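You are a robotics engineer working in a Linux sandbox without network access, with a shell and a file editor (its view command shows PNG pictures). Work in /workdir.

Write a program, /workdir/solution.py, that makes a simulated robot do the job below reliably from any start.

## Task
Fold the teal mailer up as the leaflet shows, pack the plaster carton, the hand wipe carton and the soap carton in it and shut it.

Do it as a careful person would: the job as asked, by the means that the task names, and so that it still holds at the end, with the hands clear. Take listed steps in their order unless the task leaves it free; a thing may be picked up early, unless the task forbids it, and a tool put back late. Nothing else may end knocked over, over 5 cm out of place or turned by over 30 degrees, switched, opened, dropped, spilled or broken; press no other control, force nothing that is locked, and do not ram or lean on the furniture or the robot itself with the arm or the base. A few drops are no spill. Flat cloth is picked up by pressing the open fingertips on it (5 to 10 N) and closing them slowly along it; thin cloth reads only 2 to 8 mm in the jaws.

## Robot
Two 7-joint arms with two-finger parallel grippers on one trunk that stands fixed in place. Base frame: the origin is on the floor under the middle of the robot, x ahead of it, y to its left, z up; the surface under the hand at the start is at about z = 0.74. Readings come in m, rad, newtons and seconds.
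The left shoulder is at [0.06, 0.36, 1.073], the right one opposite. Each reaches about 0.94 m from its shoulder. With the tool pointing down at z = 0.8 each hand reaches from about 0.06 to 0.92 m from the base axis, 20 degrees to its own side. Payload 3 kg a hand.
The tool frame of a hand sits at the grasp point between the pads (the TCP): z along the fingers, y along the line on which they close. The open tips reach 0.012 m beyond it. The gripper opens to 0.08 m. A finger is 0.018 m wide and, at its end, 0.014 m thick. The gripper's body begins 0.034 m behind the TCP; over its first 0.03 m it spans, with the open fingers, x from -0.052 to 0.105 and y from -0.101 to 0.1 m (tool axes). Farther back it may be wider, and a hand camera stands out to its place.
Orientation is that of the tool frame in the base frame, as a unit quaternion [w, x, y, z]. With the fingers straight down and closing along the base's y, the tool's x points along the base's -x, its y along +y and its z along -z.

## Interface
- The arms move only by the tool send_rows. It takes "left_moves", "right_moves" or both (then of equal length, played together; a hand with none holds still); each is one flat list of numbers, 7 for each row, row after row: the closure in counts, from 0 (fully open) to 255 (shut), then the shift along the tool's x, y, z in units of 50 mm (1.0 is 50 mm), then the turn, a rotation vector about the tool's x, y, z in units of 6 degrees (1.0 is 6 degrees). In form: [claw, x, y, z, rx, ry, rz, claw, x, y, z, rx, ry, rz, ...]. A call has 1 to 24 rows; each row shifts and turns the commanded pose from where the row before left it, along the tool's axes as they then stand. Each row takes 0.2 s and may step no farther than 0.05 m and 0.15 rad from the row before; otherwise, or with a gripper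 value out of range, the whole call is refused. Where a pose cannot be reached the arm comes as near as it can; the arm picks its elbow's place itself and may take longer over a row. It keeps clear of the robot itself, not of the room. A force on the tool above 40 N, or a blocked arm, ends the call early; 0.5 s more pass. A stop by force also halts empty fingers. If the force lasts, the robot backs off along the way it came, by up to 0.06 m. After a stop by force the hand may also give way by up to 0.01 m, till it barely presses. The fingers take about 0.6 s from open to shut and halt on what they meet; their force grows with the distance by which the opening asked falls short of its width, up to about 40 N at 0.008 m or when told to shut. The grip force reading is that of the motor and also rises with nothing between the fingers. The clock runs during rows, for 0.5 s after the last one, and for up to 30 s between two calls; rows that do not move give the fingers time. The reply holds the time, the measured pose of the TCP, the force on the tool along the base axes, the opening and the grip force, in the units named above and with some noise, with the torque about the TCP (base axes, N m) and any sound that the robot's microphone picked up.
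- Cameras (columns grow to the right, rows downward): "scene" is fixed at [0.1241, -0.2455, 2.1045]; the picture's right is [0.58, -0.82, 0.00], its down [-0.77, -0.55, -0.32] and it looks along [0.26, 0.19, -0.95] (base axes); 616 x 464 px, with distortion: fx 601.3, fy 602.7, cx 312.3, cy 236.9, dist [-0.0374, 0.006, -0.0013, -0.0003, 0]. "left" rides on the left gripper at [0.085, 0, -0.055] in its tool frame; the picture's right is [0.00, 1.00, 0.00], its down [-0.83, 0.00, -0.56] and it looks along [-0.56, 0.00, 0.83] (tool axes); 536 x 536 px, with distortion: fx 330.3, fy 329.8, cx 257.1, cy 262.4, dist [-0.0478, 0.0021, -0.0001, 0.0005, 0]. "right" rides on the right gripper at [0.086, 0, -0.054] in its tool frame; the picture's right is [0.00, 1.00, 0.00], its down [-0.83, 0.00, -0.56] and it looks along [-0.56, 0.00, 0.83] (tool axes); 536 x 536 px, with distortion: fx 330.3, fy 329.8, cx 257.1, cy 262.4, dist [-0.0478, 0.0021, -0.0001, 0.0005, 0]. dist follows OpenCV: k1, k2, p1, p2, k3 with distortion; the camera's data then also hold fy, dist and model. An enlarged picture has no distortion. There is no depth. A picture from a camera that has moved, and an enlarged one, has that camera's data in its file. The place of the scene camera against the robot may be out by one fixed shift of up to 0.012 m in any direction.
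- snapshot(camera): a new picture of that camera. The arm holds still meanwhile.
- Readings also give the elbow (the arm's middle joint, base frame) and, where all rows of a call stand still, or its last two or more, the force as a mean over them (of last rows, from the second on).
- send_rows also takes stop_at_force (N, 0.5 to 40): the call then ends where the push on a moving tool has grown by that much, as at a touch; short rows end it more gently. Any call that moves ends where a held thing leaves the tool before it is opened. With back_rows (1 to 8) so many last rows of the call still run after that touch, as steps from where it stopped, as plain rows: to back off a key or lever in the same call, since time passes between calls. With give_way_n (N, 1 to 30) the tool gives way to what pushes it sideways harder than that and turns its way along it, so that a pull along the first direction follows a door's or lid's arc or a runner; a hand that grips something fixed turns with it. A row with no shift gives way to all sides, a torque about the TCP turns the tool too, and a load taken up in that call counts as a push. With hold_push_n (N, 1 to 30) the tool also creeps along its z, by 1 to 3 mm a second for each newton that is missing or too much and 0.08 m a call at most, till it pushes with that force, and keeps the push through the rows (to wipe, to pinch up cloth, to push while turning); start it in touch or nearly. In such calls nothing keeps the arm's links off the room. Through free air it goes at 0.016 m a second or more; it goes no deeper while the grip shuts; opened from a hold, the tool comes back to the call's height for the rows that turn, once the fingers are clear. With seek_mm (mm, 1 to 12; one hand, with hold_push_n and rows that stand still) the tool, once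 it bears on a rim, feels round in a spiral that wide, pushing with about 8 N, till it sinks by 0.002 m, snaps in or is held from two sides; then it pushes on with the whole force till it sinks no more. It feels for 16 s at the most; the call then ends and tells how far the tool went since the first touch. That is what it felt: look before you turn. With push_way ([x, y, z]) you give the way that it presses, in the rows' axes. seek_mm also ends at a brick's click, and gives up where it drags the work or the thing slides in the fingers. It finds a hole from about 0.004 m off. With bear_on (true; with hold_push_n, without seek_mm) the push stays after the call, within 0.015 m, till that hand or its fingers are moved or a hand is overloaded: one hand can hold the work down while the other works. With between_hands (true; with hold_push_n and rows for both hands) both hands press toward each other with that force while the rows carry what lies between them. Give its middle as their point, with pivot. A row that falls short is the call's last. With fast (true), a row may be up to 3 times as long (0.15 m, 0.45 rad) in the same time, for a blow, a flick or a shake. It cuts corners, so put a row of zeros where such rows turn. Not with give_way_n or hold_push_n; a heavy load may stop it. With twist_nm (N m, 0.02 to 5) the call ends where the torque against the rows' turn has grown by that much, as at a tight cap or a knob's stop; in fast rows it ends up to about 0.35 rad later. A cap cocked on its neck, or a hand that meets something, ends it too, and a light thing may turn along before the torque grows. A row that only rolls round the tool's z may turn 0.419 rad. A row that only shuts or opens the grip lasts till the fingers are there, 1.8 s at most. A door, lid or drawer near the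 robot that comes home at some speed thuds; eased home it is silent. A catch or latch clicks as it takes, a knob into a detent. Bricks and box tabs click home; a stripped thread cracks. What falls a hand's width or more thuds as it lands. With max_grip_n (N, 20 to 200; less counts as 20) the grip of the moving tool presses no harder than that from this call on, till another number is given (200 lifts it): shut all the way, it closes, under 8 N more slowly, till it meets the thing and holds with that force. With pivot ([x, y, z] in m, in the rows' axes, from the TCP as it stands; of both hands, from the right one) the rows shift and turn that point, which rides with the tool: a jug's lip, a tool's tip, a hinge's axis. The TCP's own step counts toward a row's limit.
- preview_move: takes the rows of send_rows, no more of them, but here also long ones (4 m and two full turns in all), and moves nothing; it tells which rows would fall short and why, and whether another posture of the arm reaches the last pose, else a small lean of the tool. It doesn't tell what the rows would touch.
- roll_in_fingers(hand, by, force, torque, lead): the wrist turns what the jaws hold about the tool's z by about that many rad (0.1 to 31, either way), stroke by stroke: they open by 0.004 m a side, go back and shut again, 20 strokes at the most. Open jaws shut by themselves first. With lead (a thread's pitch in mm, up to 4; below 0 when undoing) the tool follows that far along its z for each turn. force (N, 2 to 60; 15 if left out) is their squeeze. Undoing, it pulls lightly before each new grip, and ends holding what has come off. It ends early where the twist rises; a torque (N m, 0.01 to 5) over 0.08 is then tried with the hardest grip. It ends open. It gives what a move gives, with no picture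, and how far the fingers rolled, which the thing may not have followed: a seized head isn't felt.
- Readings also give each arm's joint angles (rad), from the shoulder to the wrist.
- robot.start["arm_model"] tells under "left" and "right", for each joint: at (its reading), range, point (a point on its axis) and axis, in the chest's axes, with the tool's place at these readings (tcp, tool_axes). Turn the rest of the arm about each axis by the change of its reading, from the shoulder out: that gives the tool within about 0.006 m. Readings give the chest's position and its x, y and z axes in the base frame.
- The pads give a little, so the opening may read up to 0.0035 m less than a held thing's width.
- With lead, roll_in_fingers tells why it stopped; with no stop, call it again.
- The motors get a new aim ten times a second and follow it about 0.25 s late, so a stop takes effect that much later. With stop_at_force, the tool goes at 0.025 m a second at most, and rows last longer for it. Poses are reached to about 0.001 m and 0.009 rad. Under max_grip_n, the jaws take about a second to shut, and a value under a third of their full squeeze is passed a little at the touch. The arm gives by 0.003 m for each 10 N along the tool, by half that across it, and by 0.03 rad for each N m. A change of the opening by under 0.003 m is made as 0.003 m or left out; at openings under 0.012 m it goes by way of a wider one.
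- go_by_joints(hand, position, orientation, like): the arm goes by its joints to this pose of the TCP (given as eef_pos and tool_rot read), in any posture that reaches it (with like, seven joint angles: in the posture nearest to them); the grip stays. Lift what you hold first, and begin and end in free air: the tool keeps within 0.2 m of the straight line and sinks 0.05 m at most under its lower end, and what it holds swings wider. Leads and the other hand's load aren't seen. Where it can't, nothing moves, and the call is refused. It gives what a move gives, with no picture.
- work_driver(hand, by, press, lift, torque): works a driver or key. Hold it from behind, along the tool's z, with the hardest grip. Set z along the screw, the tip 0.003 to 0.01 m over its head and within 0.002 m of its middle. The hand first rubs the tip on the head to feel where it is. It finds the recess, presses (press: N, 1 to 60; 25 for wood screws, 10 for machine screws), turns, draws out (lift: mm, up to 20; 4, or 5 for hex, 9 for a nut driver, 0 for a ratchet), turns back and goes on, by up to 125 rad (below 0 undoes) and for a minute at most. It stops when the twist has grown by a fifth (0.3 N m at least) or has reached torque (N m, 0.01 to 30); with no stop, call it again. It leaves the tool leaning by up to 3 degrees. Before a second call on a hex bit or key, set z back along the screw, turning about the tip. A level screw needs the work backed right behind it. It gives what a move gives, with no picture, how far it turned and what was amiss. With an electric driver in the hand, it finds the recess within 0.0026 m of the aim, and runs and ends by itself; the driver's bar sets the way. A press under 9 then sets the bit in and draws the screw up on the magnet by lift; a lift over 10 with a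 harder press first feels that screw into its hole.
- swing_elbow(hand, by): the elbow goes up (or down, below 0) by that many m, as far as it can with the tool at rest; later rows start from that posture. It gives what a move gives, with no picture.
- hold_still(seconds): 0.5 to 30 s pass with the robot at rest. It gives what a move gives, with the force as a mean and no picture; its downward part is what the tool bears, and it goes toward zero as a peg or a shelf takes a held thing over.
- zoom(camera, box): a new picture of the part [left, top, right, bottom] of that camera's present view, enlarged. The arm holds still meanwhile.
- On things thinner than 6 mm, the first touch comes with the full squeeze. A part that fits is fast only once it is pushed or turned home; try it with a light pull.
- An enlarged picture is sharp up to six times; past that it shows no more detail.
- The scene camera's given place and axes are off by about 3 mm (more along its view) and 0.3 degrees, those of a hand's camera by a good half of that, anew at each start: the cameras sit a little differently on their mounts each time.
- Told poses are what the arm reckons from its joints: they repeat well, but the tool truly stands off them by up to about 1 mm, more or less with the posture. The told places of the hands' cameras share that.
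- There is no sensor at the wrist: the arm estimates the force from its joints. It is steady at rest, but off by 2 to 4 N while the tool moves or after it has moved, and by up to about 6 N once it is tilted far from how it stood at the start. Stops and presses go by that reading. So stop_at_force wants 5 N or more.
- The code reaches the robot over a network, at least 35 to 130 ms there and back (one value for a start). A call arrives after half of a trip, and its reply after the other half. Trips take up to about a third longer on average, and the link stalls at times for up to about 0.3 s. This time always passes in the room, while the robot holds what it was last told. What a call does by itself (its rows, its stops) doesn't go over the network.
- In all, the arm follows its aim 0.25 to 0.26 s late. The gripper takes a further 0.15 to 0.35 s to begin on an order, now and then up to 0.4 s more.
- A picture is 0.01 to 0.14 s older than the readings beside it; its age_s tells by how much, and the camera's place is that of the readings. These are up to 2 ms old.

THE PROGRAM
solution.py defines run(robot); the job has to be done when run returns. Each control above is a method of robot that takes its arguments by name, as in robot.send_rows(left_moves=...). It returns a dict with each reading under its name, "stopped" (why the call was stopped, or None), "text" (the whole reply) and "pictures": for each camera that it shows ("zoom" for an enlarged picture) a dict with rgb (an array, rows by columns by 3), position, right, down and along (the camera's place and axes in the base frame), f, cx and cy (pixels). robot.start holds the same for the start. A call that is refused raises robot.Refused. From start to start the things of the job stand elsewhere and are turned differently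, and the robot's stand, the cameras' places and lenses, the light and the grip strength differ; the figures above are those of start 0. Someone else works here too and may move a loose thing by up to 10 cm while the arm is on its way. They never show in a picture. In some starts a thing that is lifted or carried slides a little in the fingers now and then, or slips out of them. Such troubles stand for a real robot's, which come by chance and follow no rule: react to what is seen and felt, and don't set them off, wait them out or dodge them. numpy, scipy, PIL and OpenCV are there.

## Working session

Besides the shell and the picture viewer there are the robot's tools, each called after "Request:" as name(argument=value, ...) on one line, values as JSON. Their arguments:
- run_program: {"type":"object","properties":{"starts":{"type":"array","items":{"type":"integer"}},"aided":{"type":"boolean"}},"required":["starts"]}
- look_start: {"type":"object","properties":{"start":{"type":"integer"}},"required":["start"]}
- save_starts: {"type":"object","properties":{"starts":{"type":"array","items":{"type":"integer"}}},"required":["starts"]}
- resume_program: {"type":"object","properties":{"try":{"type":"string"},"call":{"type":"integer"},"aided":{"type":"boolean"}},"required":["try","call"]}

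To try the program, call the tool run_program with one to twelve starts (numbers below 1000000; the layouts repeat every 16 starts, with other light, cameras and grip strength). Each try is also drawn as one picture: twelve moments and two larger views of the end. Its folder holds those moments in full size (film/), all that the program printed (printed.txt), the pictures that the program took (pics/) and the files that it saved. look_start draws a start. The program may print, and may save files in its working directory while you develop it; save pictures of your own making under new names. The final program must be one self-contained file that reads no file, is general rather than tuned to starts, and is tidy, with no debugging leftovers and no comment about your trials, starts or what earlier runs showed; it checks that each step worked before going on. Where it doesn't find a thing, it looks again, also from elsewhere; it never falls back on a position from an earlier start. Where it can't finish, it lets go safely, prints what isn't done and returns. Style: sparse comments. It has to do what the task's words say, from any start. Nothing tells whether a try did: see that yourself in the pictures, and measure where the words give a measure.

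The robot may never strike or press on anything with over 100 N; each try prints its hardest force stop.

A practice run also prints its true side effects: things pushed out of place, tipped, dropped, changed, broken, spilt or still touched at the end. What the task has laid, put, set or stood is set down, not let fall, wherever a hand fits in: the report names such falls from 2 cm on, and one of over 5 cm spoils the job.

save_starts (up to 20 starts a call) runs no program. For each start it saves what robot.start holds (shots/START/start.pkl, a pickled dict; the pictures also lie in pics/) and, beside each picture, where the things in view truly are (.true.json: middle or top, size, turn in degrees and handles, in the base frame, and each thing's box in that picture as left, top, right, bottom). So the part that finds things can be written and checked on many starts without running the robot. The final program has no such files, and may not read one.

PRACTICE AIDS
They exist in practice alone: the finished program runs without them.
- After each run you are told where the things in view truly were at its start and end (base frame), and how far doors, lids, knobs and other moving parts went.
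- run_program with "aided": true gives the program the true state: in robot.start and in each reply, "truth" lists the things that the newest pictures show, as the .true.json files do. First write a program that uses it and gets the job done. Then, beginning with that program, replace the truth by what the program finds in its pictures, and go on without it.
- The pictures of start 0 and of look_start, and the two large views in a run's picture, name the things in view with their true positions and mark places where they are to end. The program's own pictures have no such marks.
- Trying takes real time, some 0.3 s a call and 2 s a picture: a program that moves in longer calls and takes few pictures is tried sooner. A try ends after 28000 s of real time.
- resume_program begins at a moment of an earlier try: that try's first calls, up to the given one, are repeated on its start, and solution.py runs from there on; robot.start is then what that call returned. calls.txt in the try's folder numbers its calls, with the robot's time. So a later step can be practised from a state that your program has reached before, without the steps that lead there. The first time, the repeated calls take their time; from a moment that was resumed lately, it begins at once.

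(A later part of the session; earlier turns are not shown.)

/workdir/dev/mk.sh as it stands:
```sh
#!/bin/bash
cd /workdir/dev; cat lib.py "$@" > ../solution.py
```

```bash
cd /workdir && ls -la . src dev && cat src/a_base.py && cat src/s1.py && cat src/mk.sh
```

```text
.:
total 68
drwxr-xr-x 10 agent agent 4096 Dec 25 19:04 .
drwxr-xr-x 22 root  root  4096 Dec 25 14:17 ..
drwxr-xr-x  2 agent agent 4096 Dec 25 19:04 data
drwxr-xr-x  2 agent agent 4096 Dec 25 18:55 dev
drwxr-xr-x  2 agent agent 4096 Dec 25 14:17 pics
drwxr-xr-x 77 agent agent 4096 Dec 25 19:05 runs
drwxr-xr-x 18 agent agent 4096 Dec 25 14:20 shots
-rw-r--r--  1 agent agent 9355 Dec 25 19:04 solution.py
drwxr-xr-x  2 agent agent 4096 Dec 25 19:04 src
drwxr-xr-x  3 agent agent 4096 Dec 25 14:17 start0
drwxr-xr-x  2 agent agent 4096 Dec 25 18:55 tmp
-rw-r--r--  1 agent agent  876 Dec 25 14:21 tools_montage.py

dev:
total 216
drwxr-xr-x  2 agent agent  4096 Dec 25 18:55 .
drwxr-xr-x 10 agent agent  4096 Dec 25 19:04 ..
-rw-r--r--  1 agent agent  1988 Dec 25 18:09 arm.py
-rw-r--r--  1 agent agent   341 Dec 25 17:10 d1.py
-rw-r--r--  1 agent agent  1161 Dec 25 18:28 d2.py
-rw-r--r--  1 agent agent  1270 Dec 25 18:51 d3.py
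-rw-r--r--  1 agent agent  4670 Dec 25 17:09 dry.py
-rw-r--r--  1 agent agent  1015 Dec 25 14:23 e1.py
-rw-r--r--  1 agent agent  1545 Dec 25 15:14 e10.py
-rw-r--r--  1 agent agent  1055 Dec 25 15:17 e11.py
-rw-r--r--  1 agent agent   150 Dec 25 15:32 e12.py
-rw-r--r--  1 agent agent  1266 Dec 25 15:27 e13.py
-rw-r--r--  1 agent agent  1216 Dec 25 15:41 e14.py
-rw-r--r--  1 agent agent   104 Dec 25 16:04 e15.py
-rw-r--r--  1 agent agent   844 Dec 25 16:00 e16.py
-rw-r--r--  1 agent agent   958 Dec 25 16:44 e17.py
-rw-r--r--  1 agent agent   903 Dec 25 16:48 e18.py
-rw-r--r--  1 agent agent   286 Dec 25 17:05 e19.py
-rw-r--r--  1 agent agent   744 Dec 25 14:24 e2.py
-rw-r--r--  1 agent agent   281 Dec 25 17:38 e20.py
-rw-r--r--  1 agent agent   278 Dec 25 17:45 e21.py
-rw-r--r--  1 agent agent  1429 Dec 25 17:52 e22.py
-rw-r--r--  1 agent agent   852 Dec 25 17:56 e23.py
-rw-r--r--  1 agent agent   609 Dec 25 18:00 e24.py
-rw-r--r--  1 agent agent   452 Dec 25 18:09 e25.py
-rw-r--r--  1 agent agent   541 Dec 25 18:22 e26.py
-rw-r--r--  1 agent agent   477 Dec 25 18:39 e27.py
-rw-r--r--  1 agent agent    60 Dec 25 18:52 e28.py
-rw-r--r--  1 agent agent   768 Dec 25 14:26 e3.py
-rw-r--r--  1 agent agent  1829 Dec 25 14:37 e4.py
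-rw-r--r--  1 agent agent  1959 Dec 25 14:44 e5.py
-rw-r--r--  1 agent agent   793 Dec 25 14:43 e6.py
-rw-r--r--  1 agent agent  1224 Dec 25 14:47 e7.py
-rw-r--r--  1 agent agent   875 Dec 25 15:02 e8.py
-rw-r--r--  1 agent agent   739 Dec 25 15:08 e9.py
-rw-r--r--  1 agent agent  3639 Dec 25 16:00 geo.py
-rw-r--r--  1 agent agent   618 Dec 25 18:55 lay.py
-rw-r--r--  1 agent agent  8001 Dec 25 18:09 lib.py
-rwxr-xr-x  1 agent agent    62 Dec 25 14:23 mk.sh
-rw-r--r--  1 agent agent  4197 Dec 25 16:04 ops.py
-rw-r--r--  1 agent agent  4822 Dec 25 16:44 ops2.py
-rw-r--r--  1 agent agent 10014 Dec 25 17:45 ops3.py
-rw-r--r--  1 agent agent 15226 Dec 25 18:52 ops4.py
-rwxr-xr-x  1 agent agent   153 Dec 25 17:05 p.sh
-rw-r--r--  1 agent agent  1641 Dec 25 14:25 rect.py

src:
total 28
drwxr-xr-x  2 agent agent 4096 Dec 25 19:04 .
drwxr-xr-x 10 agent agent 4096 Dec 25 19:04 ..
-rw-r--r--  1 agent agent 8288 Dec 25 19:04 a_base.py
-rwxr-xr-x  1 agent agent  169 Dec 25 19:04 mk.sh
-rw-r--r--  1 agent agent 1065 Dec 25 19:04 s1.py
"""Fold the teal mailer up, pack the three cartons in it and shut it.

Lengths are in mm and angles in degrees; heights count from the table. The mailer's frame has
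its origin under the middle of its floor, x along the box and y toward the lid. Side +1 or -1
is the one at +x or -x.
"""
import cv2
import numpy as np
from scipy.optimize import least_squares
from scipy.spatial.transform import Rotation

TABLE = np.array([0.0, 0.0, 740.0])
HANDS = {'left': 1, 'right': -1}
TIP = np.array([9.0, 14.0, 12.3])  # half sizes of the shut fingertips and their reach past the TCP
TRAVEL = 270.0
ELBOW_OUT = [-1.5, 0.8, 1.8, 2.4, -0.9, 1.05, 0.9]


class Snag(Exception):
    """A move did not go as planned; the step may be tried again."""


class GiveUp(Exception):
    """A step cannot be finished."""


def sin(a):
    return np.sin(np.radians(a))


def cos(a):
    return np.cos(np.radians(a))


def wrap(a, period=360):
    return (a + period / 2) % period - period / 2


def rx(a):
    return np.array([[1, 0, 0], [0, cos(a), -sin(a)], [0, sin(a), cos(a)]])


def ry(a):
    return np.array([[cos(a), 0, sin(a)], [0, 1, 0], [-sin(a), 0, cos(a)]])


def rz(a):
    return np.array([[cos(a), -sin(a), 0], [sin(a), cos(a), 0], [0, 0, 1]])


def tool(along, camera):
    """Tool axes with the fingers along one direction and the camera toward another."""
    z = np.array(along, float) / np.linalg.norm(along)
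    x = np.array(camera, float) - z * np.dot(camera, z)
    x /= np.linalg.norm(x)
    return np.column_stack([x, np.cross(z, x), z])


def upright(azimuth):
    return tool((0, 0, -1), (cos(azimuth), sin(azimuth), 0))


def raised(pose, by):
    return pose[0] + [0, 0, by], pose[1]


def at_height(pose, z):
    return np.array([pose[0][0], pose[0][1], z]), pose[1]


class Frame:
    """A place and heading on the table."""

    def __init__(self, x, y, yaw):
        self.origin, self.yaw, self.axes = np.array([x, y, 0.0]), float(yaw), rz(yaw)

    def point(self, p):
        return self.origin + np.asarray(p, float) @ self.axes.T

    def local(self, p):
        return (np.asarray(p, float) - self.origin) @ self.axes

    def pose(self, p, axes):
        return self.point(p), self.axes @ axes

    def sub(self, x, y, turn=0):
        return Frame(*self.point((x, y, 0))[:2], self.yaw + turn)

    def toward(self, other, part):
        xy = self.origin + part * (other.origin - self.origin)
        return Frame(xy[0], xy[1], self.yaw + part * wrap(other.yaw - self.yaw))


class Arms:
    """Moves the hands along lists of poses and keeps track of what they were told."""

    def __init__(self, robot):
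        self.robot, self.reply, self.clicked = robot, robot.start, False
        self.told = {hand: self.pose(hand) for hand in HANDS}
        self.jaws = {hand: self.opening(hand) for hand in HANDS}

    def pose(self, hand):
        w, x, y, z = self.reply[hand + '_tool_rot']
        return 1000 * np.array(self.reply[hand + '_eef_pos']) - TABLE, Rotation.from_quat([x, y, z, w]).as_matrix()

    def force(self, hand):
        return np.array(self.reply[hand + '_contact_force'])

    def opening(self, hand):
        return 1000 * self.reply[hand + '_opening']

    def take(self, reply):
        self.reply = reply
        self.clicked |= any('heard' in line and 'click' in line for line in reply['text'].splitlines())

    def dwell(self, seconds):
        self.take(self.robot.hold_still(seconds=seconds))

    def rows(self, hand, way, step):
        (p, axes), rows = self.told[hand], []
        for q, goal in [way] if isinstance(way, tuple) else way:
            turn = Rotation.from_matrix(axes.T @ goal).as_rotvec()
            n = max(1, int(np.ceil(max(np.linalg.norm(q - p) / step, np.linalg.norm(turn) / 0.14) - 1e-6)))
            rows += [(p + (q - p) * k / n, axes @ Rotation.from_rotvec(turn * k / n).as_matrix())
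                     for k in range(1, n + 1)]
            p, axes = q, goal
        return rows

    def send(self, ways, **options):
        for hand, way in ways.items():
            (p, axes), numbers = self.told[hand], []
            for q, goal in way:
                turn = Rotation.from_matrix(axes.T @ goal).as_rotvec(degrees=True)
                numbers += [np.clip(255 * (1 - self.jaws[hand] / 80), 0, 255), *(axes.T @ (q - p) / 50), *(turn / 6)]
                p, axes = q, goal
            self.told[hand], options[hand + '_moves'] = (p, axes), [float(n) for n in numbers]
        self.take(self.robot.send_rows(**options))
        why = self.reply['stopped']
        short = [hand for hand in ways if hand + ' hand out of reach' in self.reply['text']]
        for hand in HANDS:
            if hand in short or why and (hand in ways or 'limit' in why):
                self.told[hand] = self.pose(hand)
        if short:
            raise Snag('the %s hand fell short' % short[0])
        return why

    def move(self, ways, step=45, jaws=None, wait=0, retries=3, **options):
        """Play a pose or a list of poses for each hand in ways, taking up again after a force stop."""
        ways = {hand: self.rows(hand, way, step) for hand, way in ways.items()}
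        length = max(map(len, ways.values())) + wait
        for hand, way in ways.items():
            way += way[-1:] * (length - len(way))
            if jaws is not None:
                self.jaws[hand] = jaws[hand] if isinstance(jaws, dict) else jaws
        row = 0
        while row < length:
            idle = {hand: pose for hand, pose in self.told.items() if hand not in ways}
            why = self.send({hand: way[row:row + 24] for hand, way in ways.items()}, **options)
            if not why:
                row += 24
                continue
            retries -= 1
            if 'limit' not in why or retries < 0:
                raise Snag(why)
            row = max(0, row + int(why.split('row ')[1].split()[0]) - 3)
            for hand, pose in idle.items():
                if np.linalg.norm(pose[0] - self.told[hand][0]) > 2:
                    self.move({hand: pose}, step=1.5, retries=retries)
            self.move({hand: way[row] for hand, way in ways.items()}, step=3, retries=retries)

    def hop(self, goals, height=TRAVEL, **options):
        """Go up, across and down."""
        ways = {}
        for hand, goal in goals.items():
            here = self.told[hand]
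            ways[hand] = [at_height(here, max(height, here[0][2])), at_height(goal, max(height, goal[0][2])), goal]
        self.move(ways, **options)

    def unfold(self, hand, pose):
        """Reach a pose by the joints, with the elbow out to the side."""
        x, y, z, w = Rotation.from_matrix(pose[1]).as_quat().tolist()
        self.take(self.robot.go_by_joints(hand=hand, position=((pose[0] + TABLE) / 1000).tolist(),
                                          orientation=[w, x, y, z], like=ELBOW_OUT))
        self.told[hand] = pose

    def elbows_out(self, hands=HANDS):
        """The forearms meet when the elbows stand straight up."""
        for hand in hands:
            p, axes = self.pose(hand)
            shoulder = np.array([60, 360 * HANDS[hand], 1073]) - TABLE
            line = p - 207 * axes[:, 2] - shoulder
            line /= np.linalg.norm(line)
            elbow = 1000 * np.array(self.reply[hand + '_elbow']) - TABLE - shoulder
            elbow -= line * (elbow @ line)
            top = np.linalg.norm(elbow) * np.sqrt(1 - line[2] ** 2)
            if elbow[2] > top * cos(36):
                self.take(self.robot.swing_elbow(hand=hand, by=float(top * cos(50) - elbow[2]) / 1000))

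    def let_go(self):
        """Open what is pinched, draw each hand back along its fingers and lift it."""
        for hand in HANDS:
            p, axes = self.told[hand] = self.pose(hand)
            if p[2] > TRAVEL - 20:
                continue
            width = self.opening(hand)
            back = (p - 110 * axes[:, 2], axes)
            for way, options in (((p, axes), dict(jaws=min(80, width + 24) if width > 1.5 else 0, wait=3)),
                                 (back, dict(step=15)), (at_height(back, max(TRAVEL, back[0][2])), {})):
                try:
                    self.move({hand: way}, retries=1, **options)
                except Snag as snag:
                    print('while letting go:', snag)
import pickle
def run(robot):
    A = Arms(robot); log = []; c = np.array([540., -60, 0])
    def shot(tag, cams=('left', 'right')):
        for cam in cams:
            r = robot.snapshot(camera=cam); log.append(dict(tag=tag, cam=cam, pic=r['pictures'][cam], truth=r.get('truth'), pose=A.pose(cam) if cam != 'scene' else None, clock=r['clock']))
    def survey(s): return c + [0, s * 287, 330], rx(s * 19) @ upright(s * 90)
    for h, s in HANDS.items(): A.unfold(h, survey(s))
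    shot('survey', ('left', 'right', 'scene'))
    m = [t for t in log[-1]['truth'] if t['name'] == 'teal mailer'][0]; F = Frame(m['centre'][0] * 1000, m['centre'][1] * 1000, m['yaw']); c = F.point((0, 55, 0)); c[0] = min(c[0], 570)
    A.move({h: (c + [-90, s * 190, 300], upright(180)) for h, s in HANDS.items()}); shot('down')
    A.move({h: (c + [140 * cos(100), s * 140 * sin(100), 270], upright(s * 100)) for h, s in HANDS.items()}); shot('look')
    print(A.reply['clock'], A.reply['left_joint angles'], A.reply['right_joint angles'])
    pickle.dump(log, open('log.pkl', 'wb'))
#!/bin/bash
cd /workdir/src; python3 - "$@" <<'PY'
import sys
open('../solution.py', 'w').write('\n\n'.join(open(f).read().strip('\n') + '\n' for f in sys.argv[1:]))
PY
```

```bash
cd /workdir && cat dev/ops.py && cat dev/ops2.py
```

```text
def yaw_of(F): return np.degrees(np.arctan2(F.R[1, 0], F.R[0, 0]))
PIV = {'left outer wall': (-100.7, 0), 'right outer wall': (100.7, 0), 'front wall': (0, -59), 'back wall': (0, 59)}
FLAT = {'left wall top': ((-158.7, 0), 'left outer wall'), 'right wall top': ((158.7, 0), 'right outer wall'), 'left inner wall': ((-165.6, 0), 'left outer wall'), 'right inner wall': ((165.6, 0), 'right outer wall'), 'lid': ((0, 117), 'back wall'), 'tuck flap': ((0, 231.6), 'back wall')}
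def retruth(b, cams=('scene',)):
    T = {}
    for c in cams: b.snap(c); T.update(b.truth(b.shot))
    A = [(0, 0)]; B = [T['teal mailer']['centre'][:2]]
    for n, v in PIV.items():
        if n in T: A.append(v); B.append(T[n]['pivot'][:2])
    for n, (v, par) in FLAT.items():
        if n in T and T[n]['pivot'][2] < 0.7435: A.append(v); B.append(T[n]['pivot'][:2])
    A = np.array(A) / 1000; B = np.array(B); a = A - A.mean(0); c = B - B.mean(0)
    yaw = np.degrees(np.arctan2((a[:, 0] * c[:, 1] - a[:, 1] * c[:, 0]).sum(), (a * c).sum())) if len(A) > 2 else T['teal mailer']['yaw']
    return Frame(B.mean(0) - rz(yaw)[:2, :2] @ A.mean(0), yaw)
def op_cage(b, F, goal, gyaw):
    def at(s, G, gap, z): return G.at(s * (153 + 14 + gap), -s * (61 + 9 + gap), z, xh=(0, -s, 0))
    b.go(left=at(-1, F, 7, 80), right=at(1, F, 7, 80), claw=255)
    b.go(left=at(-1, F, 7, 20), right=at(1, F, 7, 20))
    b.go(left=[at(-1, F, 7, 13), at(-1, F, 1.5, 13)], right=[at(1, F, 7, 13), at(1, F, 1.5, 13)], step=0.002)
    c = F.o[:2]; y0 = yaw_of(F); n = 20
    Gs = [Frame(c + (np.array(goal) - c) * k / n, y0 + (gyaw - y0) * k / n) for k in range(1, n + 1)]
    b.go(left=[at(-1, G, 1.5, 13) for G in Gs], right=[at(1, G, 1.5, 13) for G in Gs]); G = Gs[-1]; stat(b, G, 'moved')
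    b.go(left=[at(-1, G, 6, 14), at(-1, G, 6, 120)], right=[at(1, G, 6, 14), at(1, G, 6, 120)])
def sub(F, x, y, turn): return Frame(F.p(x, y, 0), yaw_of(F) + turn)
def lift(b, h, G, L, F, pen=4.8, tops=(36, 62)):
    """G: origin on the hinge, -y outward."""
    b.go(**{h: [G.at(0, -L - 17, 60), G.at(0, -L - 16, 16)]})
    b.go(**{h: G.at(0, -L - 13, 12.9)}, step=0.002)
    b.go(**{h: G.at(0, -L - 5.5, 12.9)}, step=0.0008); stat(b, F, 'touch')
    G = sub(G, 0, G.loc(b.pose(h)[0])[1] + 9 + L, 0)
    def arc(a): return G.at(0, -9 - (L - pen) * cd(a), 12.9 + (L - pen) * sd(a))
    for top in tops:
        b.go(**{h: arc(0)}, step=0.0008); stat(b, F, 'load')
        b.go(**{h: [arc(a) for a in np.linspace(0, top, 13)[1:]]}); stat(b, F, top)
        if top != tops[-1]:
            b.go(**{h: [G.at(0, -L - 14, 12.9 + L * sd(top)), G.at(0, -L - 14, 16)]}, step=0.02)
            b.go(**{h: G.at(0, -L - 10.5, 12.9)}, step=0.002); stat(b, F, 'off')
    return G
def pu(G, a, r=45, l=None):
    l = np.clip(a - 70, 0, 30) if l is None else l
    z = np.array([0, sd(l), -cd(l)]); f = np.array([0, cd(l), sd(l)])
    c = np.array([0, -r * cd(a) - 1.5 * sd(a), 1.5 + r * sd(a) - 1.5 * cd(a)])
    return G.at(*(c - 12 * z - 9 * f), zdir=z)
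def ease(b, h, dz=0.006):
    p, R = b.cmd[h]; b.go(**{h: (p + [0, 0, dz], R)}, step=0.002)
def op_front(b, F):
    H = dict(zdir=(0, -0.36, -1), xh=(0, 1, 0))
    b.go(right=F.at(28, -150, 120), claw=255); b.go(left=F.at(18, 8, 120, **H), claw=255)
    hold(b, 'left', F, 18, 8, n=32, **H); b.snap('scene')
    G = lift(b, 'right', sub(F, 28, -59, 0), 58, F)
    ease(b, 'left', 0.003)
    b.go(right=[pu(G, t) for t in range(70, 136, 5)], wait=2); stat(b, F, 135)
    b.r.hold_still(seconds=6)
    b.go(right=[pu(G, t) for t in range(130, 69, -10)] + [G.at(0, -60, 48)], step=0.02); stat(b, F, 'off')
    b.go(left=F.at(18, 8, 130, **H), right=G.at(0, -60, 130))
def op_tuck(b, F):
    H = dict(zdir=(0, 0.36, -1), xh=(0, -1, 0))
    b.go(left=F.at(0, 305, 130, xh=(0, 1, 0))); b.go(right=F.at(0, 165, 130, **H))
    hold(b, 'right', F, 0, 165, n=32, **H); b.snap('scene')
    G = lift(b, 'left', sub(F, 0, 231.6, 180), 52, F)
    ease(b, 'right', 0.003)
    b.go(left=[pu(G, t, 40) for t in range(70, 126, 5)]); stat(b, F, 125)
    b.go(left=[pu(G, t, 40) for t in range(120, 69, -10)] + [G.at(0, -60, 48)], step=0.02); stat(b, F, 'off')
    b.go(right=F.at(0, 165, 130, **H), left=G.at(0, -60, 130))
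BASE = tool((0, 0, -1), (0, -1, 0))
def corner(G, pt, R, toward=(0, 0, -1), o=0):
    """Pose with the fingertip corner that reaches farthest along toward at pt."""
    s = np.sign(np.array(toward) @ R + 1e-9)
    return G.p(*(np.array(pt, float) - R @ (s * [9, 14 + o / 2, 0] + [0, 0, 12.3]))), G.R @ R
def press(b, h, F, x, y, R, n=21, top=3):
    b.go(**{h: [corner(F, (x, y, 100), R), corner(F, (x, y, top + 4), R)]}); f0 = b.force(h)[2]; z = top - n / 2.8
    b.go(**{h: corner(F, (x, y, z), R)}, step=0.002)
    for _ in range(2):
        miss = n - (b.force(h)[2] - f0)
        if miss < 2.5: break
        z -= miss / 2.6; b.go(**{h: corner(F, (x, y, z), R)}, step=0.002)
def edge(G, y, z, l=0):
    """Pose whose leading lower finger corner is at (0, y, z) of G, leaning l away from +y."""
    R = rz(-4) @ ry(-2) @ rx(l - 2) @ BASE
    return G.p(*(np.array([0, y, z]) - R @ [-9, 14, 12.3])), G.R @ R
def felt(b, h, G): p, R = b.pose(h); return G.loc(p + R @ np.array([-9, 14, 12.3]) / 1000)
def tabletouch(b, h, G, y):
    b.go(**{h: [edge(G, y - 3, 50), edge(G, y, 4)]})
    b.go(**{h: edge(G, y, -1.5)}, step=0.002); return felt(b, h, G)[2]
def onface(G, a, r, l): return edge(G, -r * cd(a) - 1.5 * sd(a), 1.5 + r * sd(a) - 1.5 * cd(a), l)
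def load(b, h, G, L, z0, pen):
    """Push on the flap's edge until the arm gives by pen; returns the hinge frame as felt."""
    y = -L + pen + 1
    for _ in range(3):
        b.go(**{h: edge(G, y, z0)}, step=0.002)
        got = felt(b, h, G)[1]
        if y - got > pen - 1: break
        y = got + pen + 1
    return sub(G, 0, got + L, 0)
def crease(b, h, G, L, F, z0, pen=6.5, top=30):
    G = load(b, h, G, L, z0, pen); stat(b, F, 'load')
    def arc(a, p=pen): return edge(G, -(L - p) * cd(a), z0 + (L - p) * sd(a))
    b.go(**{h: [arc(a) for a in np.linspace(0, top, 9)[1:]]}); stat(b, F, top)
    b.go(**{h: [arc(a, p) for a, p in zip(np.linspace(top, 0.4 * top - 3, 6), [pen] * 3 + [3, 0, -4])] + [edge(G, -L - 5, z0 + 3)]}); stat(b, F, 'off')
    return G
def scoop(b, h, G, L, F, z0, pen=5, lean=28):
    b.go(**{h: [edge(G, -L - 4, z0 + 0.3), edge(G, -L + pen, z0 + 0.3)]}, step=0.002); stat(b, F, 'load')
    A = [0, 4, 8, 12, 16, 22, 30, 40, 50, 60]
    r = np.interp(A, [0, 16, 40], [L - pen, L - pen, L - 13]); l = np.interp(A, [0, 16], [0, lean])
    b.go(**{h: [edge(G, -r[i] * cd(a), z0 + 0.3 + r[i] * sd(a), l[i]) for i, a in enumerate(A)][1:]}); stat(b, F, 'scoop')
def over(b, h, G, L, F, top, lean=28):
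    r = L - 13
    def at(a): return onface(G, a, r, np.interp(a, [70, 120], [lean, 32]))
    b.go(**{h: [at(a) for a in list(range(70, top - 10, 10)) + [top - 10, top - 6, top - 3, top]]}); stat(b, F, top)
    b.go(**{h: [at(a) for a in range(top - 10, 55, -12)] + [edge(G, -45, 45, lean)]}); stat(b, F, 'off')
def up(b, **hz):
    b.go(**{h: (np.array([*b.cmd[h][0][:2], 0.74 + z / 1000]), b.cmd[h][1]) for h, z in hz.items()})
HOLD = rz(8) @ ry(5) @ rx(-31) @ rz(180) @ BASE
def raise_flap(b, F, holder, pusher, G, L, back, top, extra=None):
    b.go(**{pusher: edge(G, -L - 30, 110)}, claw=255); b.go(**{holder: corner(G, (0, back, 110), HOLD)}, claw=255)
    z0 = tabletouch(b, pusher, G, -L - 5); print(z0)
    press(b, holder, G, 0, back, HOLD); b.snap('scene')
    G = crease(b, pusher, G, L, F, z0)
    scoop(b, pusher, G, L, F, z0); ease(b, holder, 0.003)
    over(b, pusher, G, L, F, top)
    if extra: extra(G)
    up(b, left=130, right=130)

def jaw(mm): return float(np.clip(255 * (1 - mm / 80), 0, 255))
UPRIGHT = rz(6) @ ry(3) @ rx(-3) @ BASE
def op_back(b, F):
    def grip(a, r=36):
        d = 65 + a * 45 / 95; u = np.array([0, cd(d), sd(d)])
        return F.at(*(np.array([-65, 59 + 172.3 * cd(a), 1.5 + 172.3 * sd(a)]) + r * u), zdir=-u, xh=(-1, 0, 0))
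    b.go(right=corner(F, (70, -26, 110), UPRIGHT), claw=255); b.go(left=grip(0, 110), claw=jaw(36))
    press(b, 'right', F, 70, -26, UPRIGHT, n=15); b.snap('scene')
    b.go(left=grip(0), step=0.02); b.go(left=grip(0), claw=255, wait=3); stat(b, F, 'grip')
    for top in (30, 60, 95):
        b.go(left=[grip(a) for a in np.linspace(top - 30, top, 7)[1:]]); stat(b, F, top)
    b.go(left=[grip(a) for a in np.linspace(95, 50, 7)[1:]]); stat(b, F, 'back')
    b.go(left=grip(50), claw=jaw(50), wait=3); b.go(left=grip(50, 110)); stat(b, F, 'let go')
def op_zpush(b, F, top=138):
    G = sub(F, 60, 59, 180)
    b.go(left=edge(G, -200, 230, 38), claw=255); b.go(left=[edge(G, -200, 45, 38), edge(G, -120, 45, 38)]); stat(b, F, 'behind')
    b.go(left=edge(G, -8, 45, 40), step=0.015); stat(b, F, 'up')
    def at(a): return onface(G, a, 45, 42)
    for t in (110, 125, top):
        b.go(left=[at(a) for a in np.linspace(t - 14, t, 4)]); stat(b, F, t)
    b.go(left=[at(a) for a in range(top - 10, 80, -12)] + [edge(G, -160, 45, 38)], step=0.02); stat(b, F, 'off')
```

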